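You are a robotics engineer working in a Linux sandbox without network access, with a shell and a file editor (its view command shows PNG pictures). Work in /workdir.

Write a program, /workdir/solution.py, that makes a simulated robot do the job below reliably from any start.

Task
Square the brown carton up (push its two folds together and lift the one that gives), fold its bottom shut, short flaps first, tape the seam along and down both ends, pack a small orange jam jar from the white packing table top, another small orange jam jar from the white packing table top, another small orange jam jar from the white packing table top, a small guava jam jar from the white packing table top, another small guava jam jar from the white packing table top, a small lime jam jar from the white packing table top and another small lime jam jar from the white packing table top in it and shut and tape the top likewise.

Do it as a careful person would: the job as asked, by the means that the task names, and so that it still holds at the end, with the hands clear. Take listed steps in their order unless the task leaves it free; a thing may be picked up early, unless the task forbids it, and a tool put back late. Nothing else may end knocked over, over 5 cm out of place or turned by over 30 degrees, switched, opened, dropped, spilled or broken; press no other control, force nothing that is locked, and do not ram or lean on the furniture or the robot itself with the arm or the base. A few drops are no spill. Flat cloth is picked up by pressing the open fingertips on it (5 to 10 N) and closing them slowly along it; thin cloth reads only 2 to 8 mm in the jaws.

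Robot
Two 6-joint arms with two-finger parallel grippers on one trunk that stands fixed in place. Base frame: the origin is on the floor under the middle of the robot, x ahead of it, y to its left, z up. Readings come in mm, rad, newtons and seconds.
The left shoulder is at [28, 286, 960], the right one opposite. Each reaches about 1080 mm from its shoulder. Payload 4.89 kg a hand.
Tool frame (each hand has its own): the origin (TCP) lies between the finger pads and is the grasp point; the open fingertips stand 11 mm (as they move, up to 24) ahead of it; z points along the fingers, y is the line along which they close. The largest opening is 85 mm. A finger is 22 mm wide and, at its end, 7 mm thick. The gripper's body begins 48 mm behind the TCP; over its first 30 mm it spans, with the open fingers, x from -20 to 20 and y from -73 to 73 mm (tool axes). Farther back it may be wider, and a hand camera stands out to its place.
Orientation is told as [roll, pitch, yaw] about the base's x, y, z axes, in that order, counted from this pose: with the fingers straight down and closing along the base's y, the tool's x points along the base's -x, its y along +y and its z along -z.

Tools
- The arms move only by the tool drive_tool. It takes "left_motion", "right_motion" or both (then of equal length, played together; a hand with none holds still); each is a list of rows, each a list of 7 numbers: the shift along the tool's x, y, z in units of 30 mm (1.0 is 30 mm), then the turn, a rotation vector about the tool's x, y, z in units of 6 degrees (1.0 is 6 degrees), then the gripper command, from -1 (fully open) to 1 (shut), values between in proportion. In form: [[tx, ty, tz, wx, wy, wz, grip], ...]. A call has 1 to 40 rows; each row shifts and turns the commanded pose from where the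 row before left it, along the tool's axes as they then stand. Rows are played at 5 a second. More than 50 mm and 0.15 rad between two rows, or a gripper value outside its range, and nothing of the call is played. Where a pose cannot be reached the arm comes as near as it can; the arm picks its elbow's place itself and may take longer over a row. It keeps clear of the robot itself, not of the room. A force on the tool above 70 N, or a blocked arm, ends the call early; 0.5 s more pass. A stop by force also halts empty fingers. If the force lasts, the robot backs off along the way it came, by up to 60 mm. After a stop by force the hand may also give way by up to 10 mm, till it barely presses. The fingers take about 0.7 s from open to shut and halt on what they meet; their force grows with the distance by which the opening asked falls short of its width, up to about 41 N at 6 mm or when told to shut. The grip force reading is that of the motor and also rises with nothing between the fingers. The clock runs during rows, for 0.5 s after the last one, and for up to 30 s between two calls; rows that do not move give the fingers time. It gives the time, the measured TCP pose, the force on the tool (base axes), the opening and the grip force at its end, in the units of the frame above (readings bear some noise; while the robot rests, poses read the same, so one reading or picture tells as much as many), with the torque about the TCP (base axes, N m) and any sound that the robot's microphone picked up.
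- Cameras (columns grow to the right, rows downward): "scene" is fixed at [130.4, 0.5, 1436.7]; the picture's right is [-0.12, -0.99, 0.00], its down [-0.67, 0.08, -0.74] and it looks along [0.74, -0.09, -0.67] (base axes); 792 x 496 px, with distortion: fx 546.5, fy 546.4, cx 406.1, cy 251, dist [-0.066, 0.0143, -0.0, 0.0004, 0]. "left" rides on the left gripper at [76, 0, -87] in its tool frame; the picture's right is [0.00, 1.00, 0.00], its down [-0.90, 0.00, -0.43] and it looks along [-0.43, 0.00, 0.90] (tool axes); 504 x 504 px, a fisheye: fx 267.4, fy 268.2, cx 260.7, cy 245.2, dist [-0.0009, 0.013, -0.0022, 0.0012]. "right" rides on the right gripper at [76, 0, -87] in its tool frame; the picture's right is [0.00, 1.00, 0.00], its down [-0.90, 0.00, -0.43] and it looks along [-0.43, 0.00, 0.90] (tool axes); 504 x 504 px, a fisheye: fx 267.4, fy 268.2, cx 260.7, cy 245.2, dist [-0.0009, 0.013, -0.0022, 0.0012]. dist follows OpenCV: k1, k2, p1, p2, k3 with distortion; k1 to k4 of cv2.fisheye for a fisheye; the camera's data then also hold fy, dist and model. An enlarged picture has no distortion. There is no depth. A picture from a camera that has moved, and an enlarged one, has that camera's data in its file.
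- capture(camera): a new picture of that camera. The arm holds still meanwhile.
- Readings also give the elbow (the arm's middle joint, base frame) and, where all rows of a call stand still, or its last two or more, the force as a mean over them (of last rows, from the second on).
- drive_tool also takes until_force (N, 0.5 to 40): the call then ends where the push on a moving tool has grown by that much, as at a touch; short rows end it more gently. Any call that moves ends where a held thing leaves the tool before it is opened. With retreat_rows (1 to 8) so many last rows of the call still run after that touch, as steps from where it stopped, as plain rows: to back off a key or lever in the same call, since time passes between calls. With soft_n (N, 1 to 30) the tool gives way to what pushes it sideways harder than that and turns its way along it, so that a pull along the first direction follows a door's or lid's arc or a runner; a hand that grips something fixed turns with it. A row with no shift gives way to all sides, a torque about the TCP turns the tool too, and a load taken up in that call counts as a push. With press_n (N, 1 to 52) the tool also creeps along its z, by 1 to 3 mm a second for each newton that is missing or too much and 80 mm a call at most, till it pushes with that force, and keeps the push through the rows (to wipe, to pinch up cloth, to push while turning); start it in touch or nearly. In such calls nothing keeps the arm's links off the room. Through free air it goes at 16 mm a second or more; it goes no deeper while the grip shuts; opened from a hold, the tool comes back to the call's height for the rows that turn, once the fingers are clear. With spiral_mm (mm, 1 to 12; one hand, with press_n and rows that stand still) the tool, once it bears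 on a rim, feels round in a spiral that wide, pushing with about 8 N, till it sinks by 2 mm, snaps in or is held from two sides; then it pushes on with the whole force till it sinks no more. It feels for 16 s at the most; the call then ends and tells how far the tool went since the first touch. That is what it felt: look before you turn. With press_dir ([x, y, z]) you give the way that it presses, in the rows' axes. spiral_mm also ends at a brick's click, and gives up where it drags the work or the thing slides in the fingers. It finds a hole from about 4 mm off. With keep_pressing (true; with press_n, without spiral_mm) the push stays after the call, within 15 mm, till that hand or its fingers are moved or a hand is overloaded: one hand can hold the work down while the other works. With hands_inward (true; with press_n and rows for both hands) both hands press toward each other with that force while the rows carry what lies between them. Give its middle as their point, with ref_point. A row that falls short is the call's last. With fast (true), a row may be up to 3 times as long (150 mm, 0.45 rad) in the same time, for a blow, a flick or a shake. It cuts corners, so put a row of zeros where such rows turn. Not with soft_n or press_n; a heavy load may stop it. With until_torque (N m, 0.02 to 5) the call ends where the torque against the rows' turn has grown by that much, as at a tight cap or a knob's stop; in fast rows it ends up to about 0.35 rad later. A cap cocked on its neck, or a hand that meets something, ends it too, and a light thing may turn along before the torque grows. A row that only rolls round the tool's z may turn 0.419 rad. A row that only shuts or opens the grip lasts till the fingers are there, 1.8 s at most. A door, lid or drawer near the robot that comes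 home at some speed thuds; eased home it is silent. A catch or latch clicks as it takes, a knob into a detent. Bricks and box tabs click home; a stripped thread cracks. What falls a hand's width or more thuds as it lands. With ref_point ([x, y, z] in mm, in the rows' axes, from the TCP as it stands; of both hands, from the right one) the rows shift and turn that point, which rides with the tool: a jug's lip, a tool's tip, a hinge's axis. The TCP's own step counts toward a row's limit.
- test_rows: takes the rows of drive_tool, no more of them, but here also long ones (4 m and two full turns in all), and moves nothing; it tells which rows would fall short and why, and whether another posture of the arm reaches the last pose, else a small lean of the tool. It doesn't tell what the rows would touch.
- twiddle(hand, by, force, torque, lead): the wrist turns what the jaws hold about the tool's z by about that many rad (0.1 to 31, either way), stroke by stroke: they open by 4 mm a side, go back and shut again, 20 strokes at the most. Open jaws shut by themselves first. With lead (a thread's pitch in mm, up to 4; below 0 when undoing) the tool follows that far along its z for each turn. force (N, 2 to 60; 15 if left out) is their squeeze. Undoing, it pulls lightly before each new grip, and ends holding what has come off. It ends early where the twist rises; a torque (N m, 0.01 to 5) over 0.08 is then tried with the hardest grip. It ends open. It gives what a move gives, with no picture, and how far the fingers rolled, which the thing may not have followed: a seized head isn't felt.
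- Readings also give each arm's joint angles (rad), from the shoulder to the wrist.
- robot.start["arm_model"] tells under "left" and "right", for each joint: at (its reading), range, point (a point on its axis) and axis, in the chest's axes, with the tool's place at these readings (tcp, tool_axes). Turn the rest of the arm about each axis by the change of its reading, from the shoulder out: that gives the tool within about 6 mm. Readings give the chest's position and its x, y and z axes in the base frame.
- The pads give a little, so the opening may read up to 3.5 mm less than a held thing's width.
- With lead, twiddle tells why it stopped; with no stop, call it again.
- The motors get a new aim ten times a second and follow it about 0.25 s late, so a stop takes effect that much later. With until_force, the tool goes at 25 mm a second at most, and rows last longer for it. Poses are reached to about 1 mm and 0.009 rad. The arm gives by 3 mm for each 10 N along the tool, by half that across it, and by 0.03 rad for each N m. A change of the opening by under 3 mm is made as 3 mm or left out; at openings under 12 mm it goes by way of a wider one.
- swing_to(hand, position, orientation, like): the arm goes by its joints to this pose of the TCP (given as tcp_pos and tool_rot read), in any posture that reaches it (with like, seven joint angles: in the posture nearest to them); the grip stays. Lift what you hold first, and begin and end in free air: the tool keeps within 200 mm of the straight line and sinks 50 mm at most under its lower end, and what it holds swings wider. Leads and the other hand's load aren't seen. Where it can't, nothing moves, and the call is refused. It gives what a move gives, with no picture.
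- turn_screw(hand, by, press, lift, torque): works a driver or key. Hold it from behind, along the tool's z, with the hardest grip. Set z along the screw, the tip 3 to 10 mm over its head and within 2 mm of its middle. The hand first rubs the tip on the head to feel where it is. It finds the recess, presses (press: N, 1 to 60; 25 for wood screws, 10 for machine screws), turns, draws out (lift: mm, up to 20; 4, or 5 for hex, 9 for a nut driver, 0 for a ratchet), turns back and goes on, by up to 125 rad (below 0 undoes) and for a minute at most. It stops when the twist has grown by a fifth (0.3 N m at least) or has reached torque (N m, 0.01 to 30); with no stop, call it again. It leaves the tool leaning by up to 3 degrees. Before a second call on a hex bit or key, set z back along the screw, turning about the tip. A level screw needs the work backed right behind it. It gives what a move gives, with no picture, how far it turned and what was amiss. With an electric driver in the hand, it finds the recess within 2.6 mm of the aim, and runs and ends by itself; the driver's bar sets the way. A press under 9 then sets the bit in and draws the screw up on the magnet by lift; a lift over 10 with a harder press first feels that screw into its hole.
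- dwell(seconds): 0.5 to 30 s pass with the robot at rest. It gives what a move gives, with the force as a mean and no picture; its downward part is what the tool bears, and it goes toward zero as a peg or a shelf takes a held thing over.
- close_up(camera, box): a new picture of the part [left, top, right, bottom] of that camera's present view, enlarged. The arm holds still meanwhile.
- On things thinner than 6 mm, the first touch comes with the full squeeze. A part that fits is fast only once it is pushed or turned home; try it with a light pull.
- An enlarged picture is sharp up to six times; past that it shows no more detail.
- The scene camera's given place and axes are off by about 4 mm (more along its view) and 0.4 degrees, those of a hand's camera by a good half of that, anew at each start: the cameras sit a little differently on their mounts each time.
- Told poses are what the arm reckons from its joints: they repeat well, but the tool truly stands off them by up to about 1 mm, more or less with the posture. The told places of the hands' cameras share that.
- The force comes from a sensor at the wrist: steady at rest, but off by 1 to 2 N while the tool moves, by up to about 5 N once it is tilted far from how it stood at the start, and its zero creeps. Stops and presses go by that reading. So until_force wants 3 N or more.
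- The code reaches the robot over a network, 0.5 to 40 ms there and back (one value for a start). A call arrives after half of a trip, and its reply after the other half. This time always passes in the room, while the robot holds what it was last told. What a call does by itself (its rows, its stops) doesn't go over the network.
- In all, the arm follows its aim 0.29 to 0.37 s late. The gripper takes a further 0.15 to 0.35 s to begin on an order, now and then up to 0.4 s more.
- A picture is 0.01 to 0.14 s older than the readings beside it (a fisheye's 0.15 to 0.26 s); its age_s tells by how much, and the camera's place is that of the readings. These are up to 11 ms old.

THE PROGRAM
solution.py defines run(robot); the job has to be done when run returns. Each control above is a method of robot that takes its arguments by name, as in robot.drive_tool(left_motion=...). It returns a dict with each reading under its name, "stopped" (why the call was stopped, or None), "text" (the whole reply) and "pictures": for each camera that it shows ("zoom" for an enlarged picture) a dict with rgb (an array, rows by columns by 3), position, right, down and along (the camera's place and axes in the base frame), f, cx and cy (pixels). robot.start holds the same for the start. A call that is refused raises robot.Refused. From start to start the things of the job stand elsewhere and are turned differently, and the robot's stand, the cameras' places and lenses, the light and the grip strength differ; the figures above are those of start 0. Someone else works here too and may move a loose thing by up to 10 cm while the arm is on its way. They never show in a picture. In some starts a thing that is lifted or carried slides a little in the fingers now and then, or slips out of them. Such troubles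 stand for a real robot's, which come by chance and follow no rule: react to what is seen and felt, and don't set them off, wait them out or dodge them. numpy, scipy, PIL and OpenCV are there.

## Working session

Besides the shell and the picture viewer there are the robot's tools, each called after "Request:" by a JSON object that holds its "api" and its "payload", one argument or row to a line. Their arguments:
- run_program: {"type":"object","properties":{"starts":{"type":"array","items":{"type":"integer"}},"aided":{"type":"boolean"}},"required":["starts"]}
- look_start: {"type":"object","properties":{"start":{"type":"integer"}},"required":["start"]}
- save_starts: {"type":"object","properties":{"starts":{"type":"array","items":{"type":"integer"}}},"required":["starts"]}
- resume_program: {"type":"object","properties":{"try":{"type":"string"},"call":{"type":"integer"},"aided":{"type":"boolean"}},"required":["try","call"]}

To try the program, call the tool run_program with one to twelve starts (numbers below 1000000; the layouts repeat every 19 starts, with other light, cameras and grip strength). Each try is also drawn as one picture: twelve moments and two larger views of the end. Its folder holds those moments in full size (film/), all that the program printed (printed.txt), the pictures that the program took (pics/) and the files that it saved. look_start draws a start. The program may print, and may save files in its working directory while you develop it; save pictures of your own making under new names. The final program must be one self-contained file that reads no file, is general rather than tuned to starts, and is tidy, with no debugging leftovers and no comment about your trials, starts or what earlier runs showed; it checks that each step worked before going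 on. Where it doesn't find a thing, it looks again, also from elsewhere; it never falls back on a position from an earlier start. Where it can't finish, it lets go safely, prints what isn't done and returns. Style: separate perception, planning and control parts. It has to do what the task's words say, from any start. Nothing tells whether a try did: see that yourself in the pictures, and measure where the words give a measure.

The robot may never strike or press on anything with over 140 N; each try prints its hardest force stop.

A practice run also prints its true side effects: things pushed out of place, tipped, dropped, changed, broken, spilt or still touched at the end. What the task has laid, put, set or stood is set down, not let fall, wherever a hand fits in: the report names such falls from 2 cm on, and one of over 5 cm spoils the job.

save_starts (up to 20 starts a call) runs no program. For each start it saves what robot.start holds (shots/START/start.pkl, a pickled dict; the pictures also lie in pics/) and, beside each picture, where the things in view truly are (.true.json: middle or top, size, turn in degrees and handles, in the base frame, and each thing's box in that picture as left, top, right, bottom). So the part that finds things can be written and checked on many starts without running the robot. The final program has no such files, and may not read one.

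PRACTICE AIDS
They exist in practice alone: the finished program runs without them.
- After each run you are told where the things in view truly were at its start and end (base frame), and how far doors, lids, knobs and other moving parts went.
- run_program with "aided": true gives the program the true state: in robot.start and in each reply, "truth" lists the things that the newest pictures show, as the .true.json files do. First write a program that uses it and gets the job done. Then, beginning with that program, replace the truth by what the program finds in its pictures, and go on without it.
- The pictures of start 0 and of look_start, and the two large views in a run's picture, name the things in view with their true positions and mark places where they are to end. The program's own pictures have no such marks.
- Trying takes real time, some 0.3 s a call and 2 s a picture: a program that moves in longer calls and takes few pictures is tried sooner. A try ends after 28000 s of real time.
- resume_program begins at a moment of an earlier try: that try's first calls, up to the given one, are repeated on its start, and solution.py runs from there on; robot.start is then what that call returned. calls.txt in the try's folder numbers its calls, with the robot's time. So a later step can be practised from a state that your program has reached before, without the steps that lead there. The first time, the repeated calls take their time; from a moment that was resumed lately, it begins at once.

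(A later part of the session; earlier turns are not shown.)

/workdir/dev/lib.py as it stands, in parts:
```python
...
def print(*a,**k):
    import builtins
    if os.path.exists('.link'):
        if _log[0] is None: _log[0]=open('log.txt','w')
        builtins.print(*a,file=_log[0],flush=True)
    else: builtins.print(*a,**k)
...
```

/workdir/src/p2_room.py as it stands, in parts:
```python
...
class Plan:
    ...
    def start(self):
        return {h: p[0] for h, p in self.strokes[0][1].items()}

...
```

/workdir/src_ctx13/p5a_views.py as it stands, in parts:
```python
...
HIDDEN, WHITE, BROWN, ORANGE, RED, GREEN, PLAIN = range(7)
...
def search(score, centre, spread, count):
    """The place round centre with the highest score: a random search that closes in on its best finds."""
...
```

View /workdir/view/m.png

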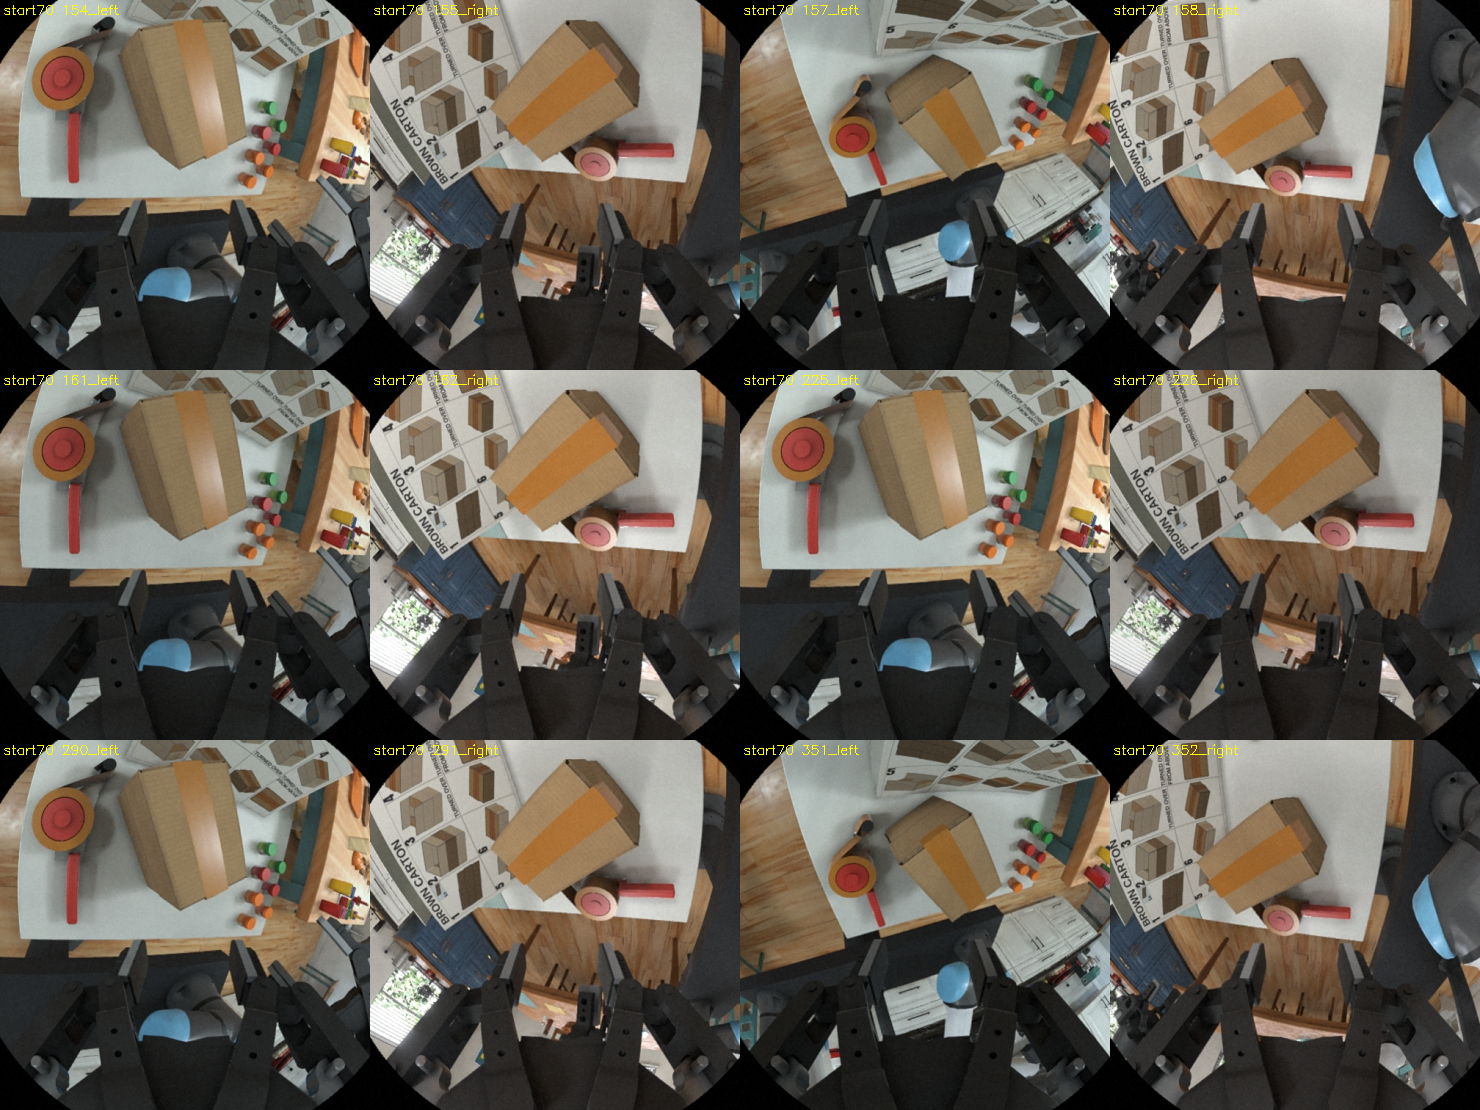

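```bash
cd /workdir
./go 4
```

```text
(no output)
```

Request:
{"api": "run_program", "payload": {
  "starts": [64,65,70,73],
  "aided": true
}}

```text
start 64: the program ran to its end; ended at 302 s after 146 calls; force stops 0; side effects: none; picture: runs/058_start64/film.png
truly, at the start (base frame, mm): brown carton middle [636.0, 291.0, 742.0], turned -57.0 degrees; small orange jam jar middle [693.0, -36.0, 766.0], turned -81.0 degrees; brown carton inside top [606.0, 270.0, 813.0], turned -57.0 degrees; small orange jam jar middle [774.0, -90.0, 766.0], turned -75.0 degrees; small orange jam jar middle [749.0, 41.0, 766.0], turned -35.0 degrees; small guava jam jar middle [859.0, -32.0, 766.0], turned -60.0 degrees; small guava jam jar middle [826.0, 72.0, 766.0], turned -39.0 degrees; small lime jam jar middle [905.0, 134.0, 766.0], turned -55.0 degrees; small lime jam jar middle [913.0, 20.0, 766.0], turned -10.0 degrees; brown carton left top flap middle [680.0, 361.0, 748.0], turned to 0.0 degrees (shut 90.0, open 0.0); brown carton left wall middle [617.0, 320.0, 748.0], turned to 2.0 degrees (shut 90.0, open 0.0); brown carton front top flap middle [702.0, 334.0, 742.0], turned to 0.0 degrees (shut 90.0, open 0.0); red tape gun middle [451.0, 400.0, 769.0], turned 51.0 degrees; brown carton left bottom flap middle [555.0, 279.0, 748.0], turned to 0.0 degrees (shut 90.0, open 0.0); carton leaflet middle [895.0, 360.0, 873.0], turned -47.0 degrees; brown carton front bottom flap middle [571.0, 247.0, 742.0], turned to 0.0 degrees (shut 90.0, open 0.0)
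truly, at the end (base frame, mm): brown carton middle [647.0, 108.0, 854.0], turned 52.0 degrees; small orange jam jar middle [693.0, -36.0, 766.0], turned -81.0 degrees; brown carton inside top [591.0, 152.0, 891.0], turned 52.0 degrees; small orange jam jar middle [774.0, -90.0, 766.0], turned -75.0 degrees; small orange jam jar middle [749.0, 41.0, 766.0], turned -35.0 degrees; small guava jam jar middle [859.0, -32.0, 766.0], turned -60.0 degrees; small guava jam jar middle [826.0, 72.0, 766.0], turned -39.0 degrees; small lime jam jar middle [905.0, 134.0, 766.0], turned -55.0 degrees; small lime jam jar middle [913.0, 20.0, 766.0], turned -10.0 degrees; brown carton right bottom flap middle [635.0, 208.0, 893.0], turned to 89.9 degrees (shut 90.0, open 0.0); brown carton left bottom flap middle [546.0, 96.0, 893.0], turned to 89.9 degrees (shut 90.0, open 0.0); brown carton right wall middle [657.0, 236.0, 854.0], turned to 90.4 degrees (shut 90.0, open 0.0); brown carton left wall middle [524.0, 68.0, 854.0], turned to 90.4 degrees (shut 90.0, open 0.0); brown carton front bottom flap middle [619.0, 130.0, 897.0], turned to 90.2 degrees (shut 90.0, open 0.0); brown carton back bottom flap middle [562.0, 174.0, 897.0], turned to 90.3 degrees (shut 90.0, open 0.0); brown carton back wall middle [534.0, 196.0, 854.0], turned to 89.6 degrees (shut 90.0, open 0.0)
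truly, parts that move: brown carton left top flap turns from 90 (shut) to 0 (open) degrees: 0 at the start, 0 to 0 on the way, 0 at the end; brown carton left wall turns from 90 (shut) to 0 (open) degrees: 2 at the start, 2 to 135 on the way, 90.4 at the end; brown carton front top flap turns from 90 (shut) to 0 (open) degrees: 0 at the start, 0 to 0 on the way, 0 at the end; brown carton left bottom flap turns from 90 (shut) to 0 (open) degrees: 0 at the start, -2.7 to 103.6 on the way, 89.9 at the end; brown carton front bottom flap turns from 90 (shut) to 0 (open) degrees: 0 at the start, 0 to 90.2 on the way, 90.2 at the end; brown carton back top flap turns from 90 (shut) to 0 (open) degrees: 0 at the start, 0 to 1.4 on the way, 1.4 at the end; brown carton back bottom flap turns from 90 (shut) to 0 (open) degrees: 0 at the start, 0 to 91.2 on the way, 90.3 at the end; brown carton back wall turns from 90 (shut) to 0 (open) degrees: 178 at the start, 45 to 178 on the way, 89.6 at the end

start 65: the program ran to its end; ended at 272 s after 90 calls; force stops 0; side effects: none; picture: runs/058_start65/film.png
truly, at the start (base frame, mm): brown carton middle [390.0, -235.0, 742.0], turned -90.0 degrees; small orange jam jar middle [278.0, -543.0, 766.0], turned -101.0 degrees; brown carton inside top [353.0, -235.0, 813.0], turned -90.0 degrees; small orange jam jar middle [317.0, -618.0, 766.0], turned -90.0 degrees; small orange jam jar middle [356.0, -543.0, 766.0], turned -79.0 degrees; small guava jam jar middle [434.0, -543.0, 766.0], turned -90.0 degrees; small guava jam jar middle [395.0, -618.0, 766.0], turned -101.0 degrees; small lime jam jar middle [512.0, -543.0, 766.0], turned -101.0 degrees; small lime jam jar middle [473.0, -618.0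, 766.0], turned -79.0 degrees; ice pop mould middle [400.0, -769.0, 942.0], turned -86.0 degrees; ice pop mould middle [485.0, -803.0, 942.0], turned -96.0 degrees; ice pop mould middle [400.0, -837.0, 942.0], turned -93.0 degrees; red tape gun middle [414.0, -33.0, 769.0], turned 5.0 degrees; ice pop mould middle [485.0, -871.0, 942.0], turned -83.0 degrees; ice pop mould middle [400.0, -905.0, 942.0], turned -88.0 degrees; brown carton right top flap middle [465.0, -410.0, 744.0], turned to -0.0 degrees (shut 90.0, open 0.0)
truly, at the end (base frame, mm): brown carton middle [375.0, -334.0, 742.0], turned -79.0 degrees; small orange jam jar middle [278.0, -543.0, 766.0], turned -101.0 degrees; small orange jam jar middle [317.0, -618.0, 766.0], turned -90.0 degrees; small orange jam jar middle [356.0, -543.0, 766.0], turned -79.0 degrees; small guava jam jar middle [434.0, -543.0, 766.0], turned -90.0 degrees; small guava jam jar middle [395.0, -618.0, 766.0], turned -101.0 degrees; small lime jam jar middle [512.0, -543.0, 766.0], turned -101.0 degrees; small lime jam jar middle [473.0, -618.0, 766.0], turned -79.0 degrees; brown carton left bottom flap middle [282.0, -251.0, 814.0], turned to 0.0 degrees (shut 90.0, open 0.0); brown carton back bottom flap middle [301.0, -363.0, 885.0], turned to 0.0 degrees (shut 90.0, open 0.0); brown carton left wall middle [356.0, -236.0, 814.0], turned to 84.5 degrees (shut 90.0, open 0.0); brown carton front bottom flap middle [298.0, -350.0, 742.0], turned to 0.1 degrees (shut 90.0, open 0.0); brown carton back wall middle [378.0, -347.0, 885.0], turned to 95.5 degrees (shut 90.0, open 0.0); brown carton right bottom flap middle [324.0, -460.0, 813.0], turned to -0.0 degrees (shut 90.0, open 0.0); brown carton left top flap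 middle [429.0, -221.0, 814.0], turned to 0.0 degrees (shut 90.0, open 0.0); brown carton back top flap middle [455.0, -332.0, 885.0], turned to 0.0 degrees (shut 90.0, open 0.0)
truly, parts that move: brown carton right top flap turns from 90 (shut) to 0 (open) degrees: -0 at the start, -0 to -0 on the way, -0 at the end; brown carton back top flap turns from 90 (shut) to 0 (open) degrees: 0 at the start, 0 to 0 on the way, 0 at the end; brown carton back wall turns from 90 (shut) to 0 (open) degrees: 178 at the start, 45 to 178 on the way, 95.5 at the end; brown carton right wall turns from 90 (shut) to 0 (open) degrees: 2 at the start, 2 to 135 on the way, 84.5 at the end; brown carton left bottom flap turns from 90 (shut) to 0 (open) degrees: 0 at the start, 0 to 0 on the way, 0 at the end; brown carton front bottom flap turns from 90 (shut) to 0 (open) degrees: 0 at the start, 0 to 0.1 on the way, 0.1 at the end; brown carton left wall turns from 90 (shut) to 0 (open) degrees: 2 at the start, 2 to 135 on the way, 84.5 at the end; brown carton left top flap turns from 90 (shut) to 0 (open) degrees: 0 at the start, 0 to 0 on the way, 0 at the end

start 70: the program ran to its end; ended at 803 s after 385 calls; force stops 0; side effects: none; picture: runs/058_start70/film.png
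truly, at the start (base frame, mm): brown carton middle [390.0, -285.0, 742.0], turned -90.0 degrees; small orange jam jar middle [278.0, -593.0, 766.0], turned -101.0 degrees; brown carton inside top [353.0, -285.0, 813.0], turned -90.0 degrees; small orange jam jar middle [317.0, -668.0, 766.0], turned -90.0 degrees; small orange jam jar middle [356.0, -593.0, 766.0], turned -79.0 degrees; small guava jam jar middle [395.0, -668.0, 766.0], turned -101.0 degrees; small guava jam jar middle [434.0, -593.0, 766.0], turned -90.0 degrees; small lime jam jar middle [512.0, -593.0, 766.0], turned -101.0 degrees; small lime jam jar middle [473.0, -668.0, 766.0], turned -79.0 degrees; ice pop mould middle [400.0, -887.0, 942.0], turned -93.0 degrees; ice pop mould middle [400.0, -955.0, 942.0], turned -88.0 degrees; ice pop mould middle [400.0, -819.0, 942.0], turned -86.0 degrees; ice pop mould middle [485.0, -921.0, 942.0], turned -83.0 degrees; ice pop mould middle [485.0, -853.0, 942.0], turned -96.0 degrees; red tape gun middle [414.0, -83.0, 769.0], turned 5.0 degrees; ice pop stand middle [440.0, -1125.0, 921.0], turned -90.0 degrees
truly, at the end (base frame, mm): brown carton middle [501.0, -341.0, 854.0], turned 32.0 degrees; small orange jam jar middle [278.0, -593.0, 766.0], turned -101.0 degrees; brown carton inside top [463.0, -280.0, 891.0], turned 32.0 degrees; small orange jam jar middle [317.0, -668.0, 766.0], turned -90.0 degrees; small orange jam jar middle [356.0, -593.0, 766.0], turned -79.0 degrees; small guava jam jar middle [395.0, -668.0, 766.0], turned -101.0 degrees; small guava jam jar middle [434.0, -593.0, 766.0], turned -90.0 degrees; small lime jam jar middle [512.0, -593.0, 766.0], turned -101.0 degrees; small lime jam jar middle [473.0,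 -668.0, 766.0], turned -79.0 degrees; brown carton left bottom flap middle [402.0, -318.0, 893.0], turned to 90.0 degrees (shut 90.0, open 0.0); brown carton right bottom flap middle [523.0, -243.0, 893.0], turned to 90.0 degrees (shut 90.0, open 0.0); brown carton back bottom flap middle [443.0, -250.0, 897.0], turned to 90.3 degrees (shut 90.0, open 0.0); brown carton right wall middle [553.0, -224.0, 854.0], turned to 90.4 degrees (shut 90.0, open 0.0); brown carton left wall middle [372.0, -337.0, 854.0], turned to 90.4 degrees (shut 90.0, open 0.0); brown carton front bottom flap middle [482.0, -311.0, 897.0], turned to 90.3 degrees (shut 90.0, open 0.0); brown carton back wall middle [424.0, -220.0, 854.0], turned to 89.6 degrees (shut 90.0, open 0.0)
truly, parts that move: brown carton back top flap turns from 90 (shut) to 0 (open) degrees: 0 at the start, -0.5 to 2.5 on the way, -0.2 at the end; brown carton right top flap turns from 90 (shut) to 0 (open) degrees: -0 at the start, -0 to -0 on the way, -0 at the end; brown carton back wall turns from 90 (shut) to 0 (open) degrees: 178 at the start, 45 to 178 on the way, 89.6 at the end; brown carton right wall turns from 90 (shut) to 0 (open) degrees: 2 at the start, 2 to 90.4 on the way, 90.4 at the end; brown carton front top flap turns from 90 (shut) to 0 (open) degrees: 0 at the start, 0 to 0 on the way, 0 at the end; brown carton back bottom flap turns from 90 (shut) to 0 (open) degrees: 0 at the start, 0 to 91.1 on the way, 90.3 at the end; brown carton left top flap turns from 90 (shut) to 0 (open) degrees: 0 at the start, 0 to 0 on the way, 0 at the end; brown carton left bottom flap turns from 90 (shut) to 0 (open) degrees: 0 at the start, -1 to 101.3 on the way, 90 at the end

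start 73: the program ran to its end; ended at 313 s after 132 calls; force stops 0; side effects: none; picture: runs/058_start73/film.png
truly, at the start (base frame, mm): brown carton middle [462.0, -244.0, 742.0], turned -99.0 degrees; small orange jam jar middle [406.0, -520.0, 766.0], turned -75.0 degrees; brown carton inside top [426.0, -238.0, 813.0], turned -99.0 degrees; small orange jam jar middle [322.0, -505.0, 766.0], turned -94.0 degrees; small orange jam jar middle [324.0, -619.0, 766.0], turned -74.0 degrees; small guava jam jar middle [492.0, -521.0, 766.0], turned -81.0 degrees; small guava jam jar middle [408.0, -627.0, 766.0], turned -122.0 degrees; small lime jam jar middle [521.0, -613.0, 766.0], turned -78.0 degrees; small lime jam jar middle [557.0, -541.0, 766.0], turned -95.0 degrees; ice pop mould middle [450.0, -905.0, 942.0], turned -88.0 degrees; ice pop mould middle [450.0, -837.0, 942.0], turned -93.0 degrees; ice pop mould middle [450.0, -769.0, 942.0], turned -86.0 degrees; ice pop mould middle [535.0, -871.0, 942.0], turned -83.0 degrees; ice pop mould middle [535.0, -803.0, 942.0], turned -96.0 degrees; ice pop stand middle [490.0, -1075.0, 921.0], turned -90.0 degrees; red tape gun middle [478.0, -30.0, 769.0], turned 6.0 degrees
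truly, at the end (base frame, mm): brown carton middle [483.0, -292.0, 854.0], turned 19.0 degrees; small orange jam jar middle [406.0, -520.0, 766.0], turned -75.0 degrees; brown carton inside top [459.0, -224.0, 891.0], turned 19.0 degrees; small orange jam jar middle [322.0, -505.0, 766.0], turned -94.0 degrees; small orange jam jar middle [324.0, -619.0, 766.0], turned -74.0 degrees; small guava jam jar middle [492.0, -521.0, 766.0], turned -81.0 degrees; small guava jam jar middle [408.0, -627.0, 766.0], turned -122.0 degrees; small lime jam jar middle [521.0, -613.0, 766.0], turned -78.0 degrees; small lime jam jar middle [557.0, -541.0, 766.0], turned -95.0 degrees; brown carton left bottom flap middle [392.0, -248.0, 893.0], turned to 90.0 degrees (shut 90.0, open 0.0); brown carton right bottom flap middle [526.0, -201.0, 893.0], turned to 90.0 degrees (shut 90.0, open 0.0); brown carton back bottom flap middle [446.0, -190.0, 897.0], turned to 90.3 degrees (shut 90.0, open 0.0); brown carton right wall middle [560.0, -189.0, 854.0], turned to 90.3 degrees (shut 90.0, open 0.0); brown carton left wall middle [358.0, -259.0, 854.0], turned to 90.3 degrees (shut 90.0, open 0.0); brown carton front bottom flap middle [471.0, -258.0, 897.0], turned to 90.3 degrees (shut 90.0, open 0.0); brown carton back wall middle [435.0, -157.0, 854.0], turned to 89.7 degrees (shut 90.0, open 0.0)
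truly, parts that move: brown carton back top flap turns from 90 (shut) to 0 (open) degrees: 0 at the start, 0 to 3.2 on the way, 1.6 at the end; brown carton back wall turns from 90 (shut) to 0 (open) degrees: 178 at the start, 45 to 178 on the way, 89.7 at the end; brown carton right wall turns from 90 (shut) to 0 (open) degrees: 2 at the start, 2 to 91.5 on the way, 90.3 at the end; brown carton back bottom flap turns from 90 (shut) to 0 (open) degrees: 0 at the start, 0 to 91.3 on the way, 90.3 at the end; brown carton front top flap turns from 90 (shut) to 0 (open) degrees: 0 at the start, 0 to 0 on the way, 0 at the end; brown carton left bottom flap turns from 90 (shut) to 0 (open) degrees: 0 at the start, -1.2 to 104.2 on the way, 90 at the end; brown carton front bottom flap turns from 90 (shut) to 0 (open) degrees: 0 at the start, 0 to 90.3 on the way, 90.3 at the end; brown carton left wall turns from 90 (shut) to 0 (open) degrees: 2 at the start, 2 to 135 on the way, 90.3 at the end
```

```bash
cd /workdir && for s in 64 65 70 73; do echo "#### $s"; grep -E '^(RETRY|TROUBLE|CRASH|FAULT|==)|tape v|sounded|table q|gun in hand' runs/058_start$s/log.txt | cut -c1-170; done; echo; grep -E 'plan |carton v|survey' runs/058_start65/log.txt | cut -c1-220 | head -30
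```

```text
#### 64
== 0 find the things @call 0 t=0
   table q0.81 [243.  336.5 -45. ]
== 1 square the carton up @call 18 t=51
== 2 stand the carton bottom up @call 62 t=130
== 3 fold the bottom shut and tape it @call 76 t=164
   gun in hand True [-4.8  0.   0.1] [ 0.  10.2  0.1]
   sounded True
   gun in hand True [-3.4  0.4  1.7] [-0.7 11.3 -0.2]
   tape v40 True 82 73 77 76 74 71 74 70 75 74 75 76 76 73 72 75 77 50 48 36 19 20 16
== END 4 @call 145
#### 65
== 0 find the things @call 0 t=0
   table q0.75 [168.3  68.6 -90.6]
== 1 square the carton up @call 21 t=88
== 2 stand the carton bottom up @call 53 t=145
RETRY the arms do not reach to stand the carton ['stand:175', 'approach:125', 'begin:90']
RETRY the arms do not reach to stand the carton ['stand:175', 'approach:125', 'begin:90']
RETRY the arms do not reach to stand the carton ['stand:175', 'approach:125', 'begin:90']
RETRY the arms do not reach to stand the carton ['stand:175', 'approach:125', 'begin:90']
TROUBLE the arms do not reach to stand the carton ['persist:40', 'stand:175', 'approach:125', 'begin:90']
#### 70
== 0 find the things @call 0 t=0
   table q0.92 [216.5  11.7 -89.9]
== 1 square the carton up @call 18 t=58
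== 2 stand the carton bottom up @call 51 t=127
== 3 fold the bottom shut and tape it @call 66 t=173
   gun in hand True [-7.9 -0.2  2. ] [-1.  10.4 -0.5]
   sounded False
   gun in hand True [-3.3  0.1  1.6] [0.4 8.  0.6]
   tape v35 False 52 56 59 58 58 60 62 60 61 68 64 64 66 65 64 67 73 34 39 43 3 1 4
RETRY the tape does not run from end to end ['close:213']
   gun in hand True [-6.2 -0.1  2.5] [-0.6  9.8 -0.2]
   sounded False
   gun in hand True [-4.5 -0.2  0.9] [ 0.1 11.   0.3]
   tape v47 False 55 55 57 53 55 57 56 58 62 65 64 65 67 70 65 62 64 42 44 43 8 4 4
RETRY the tape does not run from end to end ['close:213']
   gun in hand True [-5.4 -0.1  2.5] [-1.   9.4 -0.4]
   sounded False
   gun in hand True [-5.1 -0.1  0.2] [ 0.2 10.3  0.5]
   tape v59 False 54 54 55 57 57 57 62 61 64 63 63 68 63 66 68 66 67 40 42 45 7 6 3
RETRY the tape does not run from end to end ['close:213']
   gun in hand True [-5.6 -0.1  2.7] [-0.8  9.2 -0.3]
   sounded False
   gun in hand True [-4.7 -0.2 -0.3] [0.1 8.9 0.2]
   tape v71 False 59 55 54 58 59 65 68 63 58 60 61 65 62 63 63 63 59 42 41 44 3 2 4
RETRY the tape does not run from end to end ['close:213']
   gun in hand True [-6.5 -0.   2.3] [-1.1  9.7 -0.4]
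   sounded False
   gun in hand True [-4.8 -0.2  0.5] [0.1 9.5 0.3]
   tape v83 False 57 52 54 55 55 58 62 61 61 60 62 64 64 68 68 65 67 39 42 42 5 2 2
TROUBLE the tape does not run from end to end ['persist:40', 'close:213']
#### 73
== 0 find the things @call 0 t=0
   table q0.84 [262.   62.8 -89.9]
== 1 square the carton up @call 18 t=68
== 2 stand the carton bottom up @call 50 t=135
== 3 fold the bottom shut and tape it @call 65 t=174
   gun in hand True [ 3.  -0.3  6.4] [-0.2 -1.2 -0.4]
   sounded True
   gun in hand True [-0.7 -0.6  1.6] [0.8 2.2 0.2]
   tape v35 True 46 48 64 64 62 64 66 65 68 68 71 73 71 71 67 68 70 46 51 51 28 30 27
== END 4 @call 131

   survey [] frame [138.3  69.1 741.1] -90.7 leaflet [378.9 472.2   1.8] flat [300.8 257.8   0.7] err [-0.4  2.3 -2.7] max 4.2 bw=178 rw=2 gun [ 2.5 -1.1  0.6]
   survey ['leaflet'] frame [106.   70.7 739.3] -91.0 leaflet [456.1 477.7 -13. ] flat [300.6 288.    0.9] err [-0.2 -0.4  1.3] max 1.5 bw=178 lw=2 rw=2 gun [ 0.3 -1.4 -0.5]
   survey ['leaflet'] frame [ 99.4  68.6 741.3] -90.4 leaflet [377.  477.7  -6.6] flat [301.4 294.4  -0.5] err [-0.2  0.6 -0.6] max 2.4 bw=178 lw=2 rw=2 gun [ 2.6  0.2 -0.7]
   plan feel the table l gun 20
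   survey ['leaflet'] frame [100.3  68.9 739.9] -90.5 leaflet [553.3 474.9 -15.1] flat [301.2 291.3   0.4] err [-0.3  0.4  1.2] max 1.7 bw=178 lw=2 rw=2 gun [ 2.8 -0.1 -0.7]
   survey ['leaflet'] frame [ 69.9  67.2 739.9] -90.4 leaflet [255.6 314.3   3.3] flat [299.6 323.1   0.4] err [-0.5 -0.1 -1. ] max 1.2 bw=178 lw=2 rw=2 gun [2.1 0.6 0.2]
   survey [] frame [100.2  66.7 739.9] -90.3 leaflet [387.9 477.8   5.2] flat [298.9 292.1   0.1] err [-1.4  0.4 -0.5] max 1.8 bw=178 lw=2 rw=2 gun [ 2.2 -0.1 -1. ]
   plan slide the carton r self 40
   carton v15 q0.88 [291.2 254.2  11.9] moved [ 2.1  3.8 -0.1] c2.3 [ 0.2  0.2 -0.6  0.4] | err [-0.3 -0.  -0.6] max 1.0 bw=178 lw=2 rw=2
   plan square the carton l gun 5
   carton v20 q0.93 [400.3 278.2  11.5] moved [-3.3  0.9 -0.4] c85.1 [ 1.1  0.8 -0.8  0.4] | err [ 2.8 17.6 -1.1] max 72.2 bw=96 lw=84 rw=84
   plan stand the carton l self 2
   carton v23 q0.97 [400.1 277.1  11.6] moved [-0.4 -1.   0.1] c85.0 [  1.6   0.1 -12.3   0.9] | err [-0.  -0.3  0.2] max 1.0 bw=96 lw=84 rw=84
   plan stand the carton l self 2
   carton v26 q0.90 [399.8 277.1  11.7] moved [-0.3  0.1  0.1] c84.8 [  1.7   0.4 -15.5  -1.4] | err [-0.1 -0.3  0.1] max 0.9 bw=96 lw=84 rw=84
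   plan stand the carton l self 1
   carton v29 q0.89 [400.  277.4  11.7] moved [0.2 0.2 0. ] c84.9 [  1.4   0.4 -17.8  -2. ] | err [-0.  -0.3 -0.1] max 0.9 bw=96 lw=84 rw=84
   plan stand the carton l self 1
   carton v32 q0.90 [399.8 277.2  11.7] moved [-0.2 -0.1 -0. ] c84.9 [  1.3   0.3 -19.5  -1.9] | err [-0.1 -0.3  0. ] max 0.8 bw=96 lw=84 rw=84
   plan stand the carton l self 1
```

```bash
cd /workdir && awk '/plan tape/{c++} c==1' runs/058_start70/log.txt | head -36 | cut -c1-150; echo ...; awk '/plan tape/{c++} c==1' runs/058_start73/log.txt | head -30 | cut -c1-150
```

```text
   plan tape l self 67
[100]  L 326,90,378 f-2,1,-5 g22 R 261,302,180 f0,-2,11 g53 
[102] back L 377,93,358 f-2,1,-4 g22 R 261,302,180 f-0,-2,11 g53 
   gun in hand True [-7.9 -0.2  2. ] [-1.  10.4 -0.5]
[104] near L 377,102,310 f-2,1,-4 g22 R 261,302,180 f-0,-2,11 g53 
[105] on L 368,119,312 f-0,-1,-5 g22 R 261,302,180 f-0,-1,11 g53 
[106] on L 366,122,312 f1,-2,-5 g22 R 261,302,180 f-1,-1,11 g52 heard: rip
[107] up L 306,223,350 f-1,-0,-1 g22 R 261,302,180 f-1,-1,10 g52 heard: rip, rip, rip
[108] top L 300,234,348 f-2,1,2 g22 R 261,302,180 f-1,-1,9 g52 
[109] top L 300,234,348 f-2,2,3 g22 R 261,302,180 f-1,-2,9 g52 
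[110] join L 290,251,345 f-1,2,3 g22 R 261,302,180 f-1,-2,9 g52 
[111] aside R 261,301,188 f-1,-1,-1 g50 
[112] aside R 350,280,193 f-1,-1,0 g50 
[113] aside R 343,275,180 f-1,-3,13 g51 
[114] along L 186,430,332 f-2,1,2 g22 R 344,276,180 f0,-2,14 g51 heard: rip, rip, rip, rip, rip, rip
[115] over L 174,451,302 f-2,2,-5 g22 R 344,276,180 f0,-2,14 g51 
[116] round L 175,449,301 f-3,6,-5 g23 R 344,276,180 f0,-2,14 g51 
[117] down L 174,449,258 f-4,5,-5 g23 R 344,276,180 f0,-2,14 g51 
[118] cut -44 L 179,439,266 f-4,7,-4 g23 R 344,276,180 f0,-2,15 g51 heard: snap
[119] leave L 180,441,276 f-2,2,-6 g22 R 344,276,180 f0,-2,14 g51 
[120] leave L 180,441,366 f-2,2,-6 g22 R 344,276,180 f0,-2,14 g51 
   sounded False
[121] leave R 390,302,246 f-1,-2,-0 g50 
[122]  L 119,152,88 f-1,-0,-3 g22 
   gun in hand True [-3.3  0.1  1.6] [0.4 8.  0.6]
[124]  L 119,150,39 f-1,-1,-2 g22 
[125]  L 119,150,28 f-1,-1,-1 g22 stopped in row 6 (left hand): TOUCH
[126] grip L 118,150,28 f-1,-1,2 g55 
[127]  L 122,94,99 f-1,-0,2 g55 
   gun v31 True [ 96.1 205.   94.1] err [ 1.1  2.1 -0.2]
[129]  L 190,138,333 f-1,1,-1 g55 R 296,149,360 f-1,-0,-1 g50 
   carton v33 q0.89 [294.  248.  121.4] moved [ 2.2 -1.8  1.2] c90.0 [90.  90.  92.3 88.6] | err [-1.3 -0.3 -0.1] max 2.4 btf=2
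[132]  L 144,364,379 f-0,1,-1 g55 R 333,98,390 f-1,-0,-1 g50 
   tape v35 False 52 56 59 58 58 60 62 60 61 68 64 64 66 65 64 67 73 34 39 43 3 1 4
RETRY the tape does not run from end to end ['close:213']
[136]  L 190,141,333 f-1,2,-0 g55 R 295,151,361 f-0,-0,-2 g50 
...
   plan tape l table 89
[99]  L 291,39,378 f1,-1,-4 g22 R 271,258,181 f-0,-1,11 g52 
[101] back L 340,32,358 f-1,-1,-4 g22 R 271,258,181 f-0,-1,10 g52 
   gun in hand True [ 3.  -0.3  6.4] [-0.2 -1.2 -0.4]
[103] near L 341,39,297 f-0,-1,-5 g22 R 271,258,181 f0,-1,10 g52 
[104] on L 335,58,299 f1,-6,-5 g22 R 271,258,181 f-1,0,10 g52 heard: rip
[105] up L 300,162,339 f1,-5,-3 g22 R 271,258,181 f-1,0,10 g52 heard: rip, rip, rip
[106] top L 296,173,339 f2,-3,2 g22 R 271,258,180 f-1,-1,10 g52 
[107] join L 289,193,336 f1,-3,4 g22 R 271,258,180 f-1,-2,10 g52 
[108] aside R 270,258,188 f-1,-0,-2 g50 
[109] aside R 354,217,193 f-1,0,0 g50 
[110] aside R 347,215,180 f-1,-0,15 g50 
[111] along L 222,390,324 f1,-3,3 g22 R 347,215,180 f-1,-0,15 g50 heard: rip, rip, rip, rip, rip, rip
[112] over L 214,413,293 f-0,-1,-5 g22 R 347,215,180 f-1,-1,15 g50 
[113] round L 214,412,294 f-2,4,-6 g22 R 347,215,180 f-0,-1,16 g50 heard: rip
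[114] down L 214,413,251 f-1,3,-4 g22 R 347,215,180 f-0,-2,16 g50 heard: rip
[115] cut -44 L 217,402,258 f-2,6,-5 g22 R 347,215,180 f-0,-2,16 g50 heard: snap
[116] leave L 217,403,267 f-0,-1,-6 g22 R 347,215,180 f-1,-2,16 g50 
[117] leave L 217,403,355 f0,-2,-6 g22 R 347,215,180 f-1,-2,16 g50 
   sounded True
[118] leave R 398,232,245 f-1,1,-1 g50 
[119]  L 116,185,88 f-2,0,-3 g22 
   gun in hand True [-0.7 -0.6  1.6] [0.8 2.2 0.2]
[121]  L 115,185,41 f-1,1,-4 g22 
[122]  L 115,185,33 f-0,0,-2 g22 stopped in row 5 (left hand): TOUCH
[123] grip L 115,186,33 f-0,0,1 g55 
[124]  L 121,133,106 f-2,-0,1 g55 
   gun v31 True [ 92.2 224.   95.8] err [-0.6  1.2 -0.2]
[126]  L 189,87,333 f-0,0,-0 g55 R 302,100,361 f-0,0,-2 g50 
   carton v33 q0.90 [290.8 198.1 109.1] moved [ 1.4 -2.9  0.5] c90.5 [90.  90.  87.9 87.7] | err [-0.6 -0.  -0.2] max 0.9 btf=2
```

```bash
cd /workdir && cat > dev/t_far.py <<'E'
import re,glob,numpy as np,sys
for f in sorted(glob.glob('/workdir/runs/*/log.txt')):
    run=f.split('/')[-2]
    if run[:3]<sys.argv[1]: continue
    L=open(f).read().split('\n'); 
    for i,l in enumerate(L):
        if not re.match(r'\[\d+\] over',l): continue
        def P(l): m=re.search(r'L (\S+) f(\S+) g(\d+)',l); return np.array(eval(m[1])),np.array(eval(m[2])),int(m[3])
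        j=max(k for k in range(i) if re.match(r'\[\d+\] lift L',L[k])); start=[l for l in L[:j] if re.match(r'\[\d+\] (reach)? L',l)][-3:]
        a,b=P(start[0])[0],P(start[-1])[0]; tilt=np.degrees(np.arctan2(np.hypot(*(a-b)[:2]),(a-b)[2]))
        dr=[l for l in L[j:i] if 'in hand' in l]; dr=re.findall(r'-?\d+\.\d*',dr[0])[4] if dr else '?'
        al=[l for l in L[:i] if re.match(r'\[\d+\] (join|along)',l)][-2:]; n=(P(al[1])[0]-P(al[0])[0])*(1,1,0); n=n/np.linalg.norm(n); f0=P(l)[1]
        out=[]
        for m in L[i+1:i+9]:
            if re.match(r'\[\d+\] (round|down|cut)',m): p,F,g=P(m); out.append(f"{m.split()[1][0]}{(F-f0)@n:.1f}{'*'*(g>22)}{'R'*m.count('rip')}{'S'*m.count('snap')}")
        print(run,f'grip {tilt:.0f}+{dr}',*out)
E
python dev/t_far.py 050
```

```text
050_start11 grip 20+1.6 r5.9R d5.6R c5.6S
050_start11 grip 35+-3.4 r6.3R d6.3RRS
050_start5 grip 20+11.8 r1.2 r1.4 r4.4 r4.4R r4.4* r4.4* d5.3*RRS
050_start5 grip 20+14.3 r1.0 r3.2 r5.1R d4.1R c5.1S
050_start5 grip 20+16.4 r3.2*R r3.4* r3.2* r3.4*R r4.4* r4.4* d6.3*S
051_start4 grip 36+-2.5 r5.2R d5.1R c6.2S
051_start4 grip 35+-1.3 r7.0R d7.3RRS
051_start7 grip 35+3.5 r4.0R r6.0 d6.0R c6.0S
051_start7 grip 35+1.4 r6.0R d4.0RRS
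052_start0 grip 35+-1.5 r5.1R d5.0R c6.0 c8.0S
052_start0 grip 35+-2.7 r7.1R r6.1 d6.1RRS
052_start1 grip 19+15.5 r7.1*R d5.1*R c7.1*S
052_start1 grip 19+17.4 r4.0R r5.1* d5.1*RRS
052_start13 grip 35+10.6 r5.3R d6.3R c5.8S
052_start13 grip 19+16. r3.6*R r3.6* r3.6* d2.8*RRS
052_start16 grip 36+-2.3 r5.0R d4.4R c5.0S
052_start16 grip 35+-1.6 r5.0R d5.0RRS
052_start18 grip 20+14.8 r3.1* r4.5*R d3.1*R c4.5*S
052_start18 grip 20+9.4 r2.2 r2.8* r3.6*R d2.8*R c2.9*S
052_start8 grip 20+3.7 r5.0R d5.4R c5.0S
052_start8 grip 19+2.3 r5.0R d5.6RRS
054_start35 grip 20+8.8 r4.5R r4.9 d5.4R c6.3*S
054_start35 grip 21+6.8 r5.4R d4.5R c4.5S
054_start41 grip 35+-0.7 r6.0*R d6.0*R c6.0*S
054_start41 grip 35+-1.4 r6.1*R d7.1*R c6.1*S
054_start41 grip 20+19. r6.1*R d9.1*RRRS
055_start51 grip 20+9. r1.2* r3.4* r4.6* r5.8* r6.7* d7.3* c1.6* c1.6*
055_start51 grip 20+2.7 r-1.7 r-0.7 r-1.0 r-1.0 r-1.7 d-3.0 c-3.7 c-2.2
058_start64 grip 20+10.2 r4.0 r4.0*R r5.0* d5.0*R c6.0*S
058_start70 grip 20+10.4 r4.0* d3.6* c5.3*S
058_start70 grip 20+9.8 r3.6* r3.6* d3.6* c5.0*S
058_start70 grip 19+9.4 r4.5* r4.5* d3.6* c5.0*S
058_start70 grip 20+9.2 r2.2* r3.6* r3.6* d3.1* c6.7*S
058_start70 grip 20+9.7 r3.1* r3.1* r4.5* d3.1* c3.6*S
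058_start73 grip 35+-1.2 r5.4R d4.1R c7.3S
```

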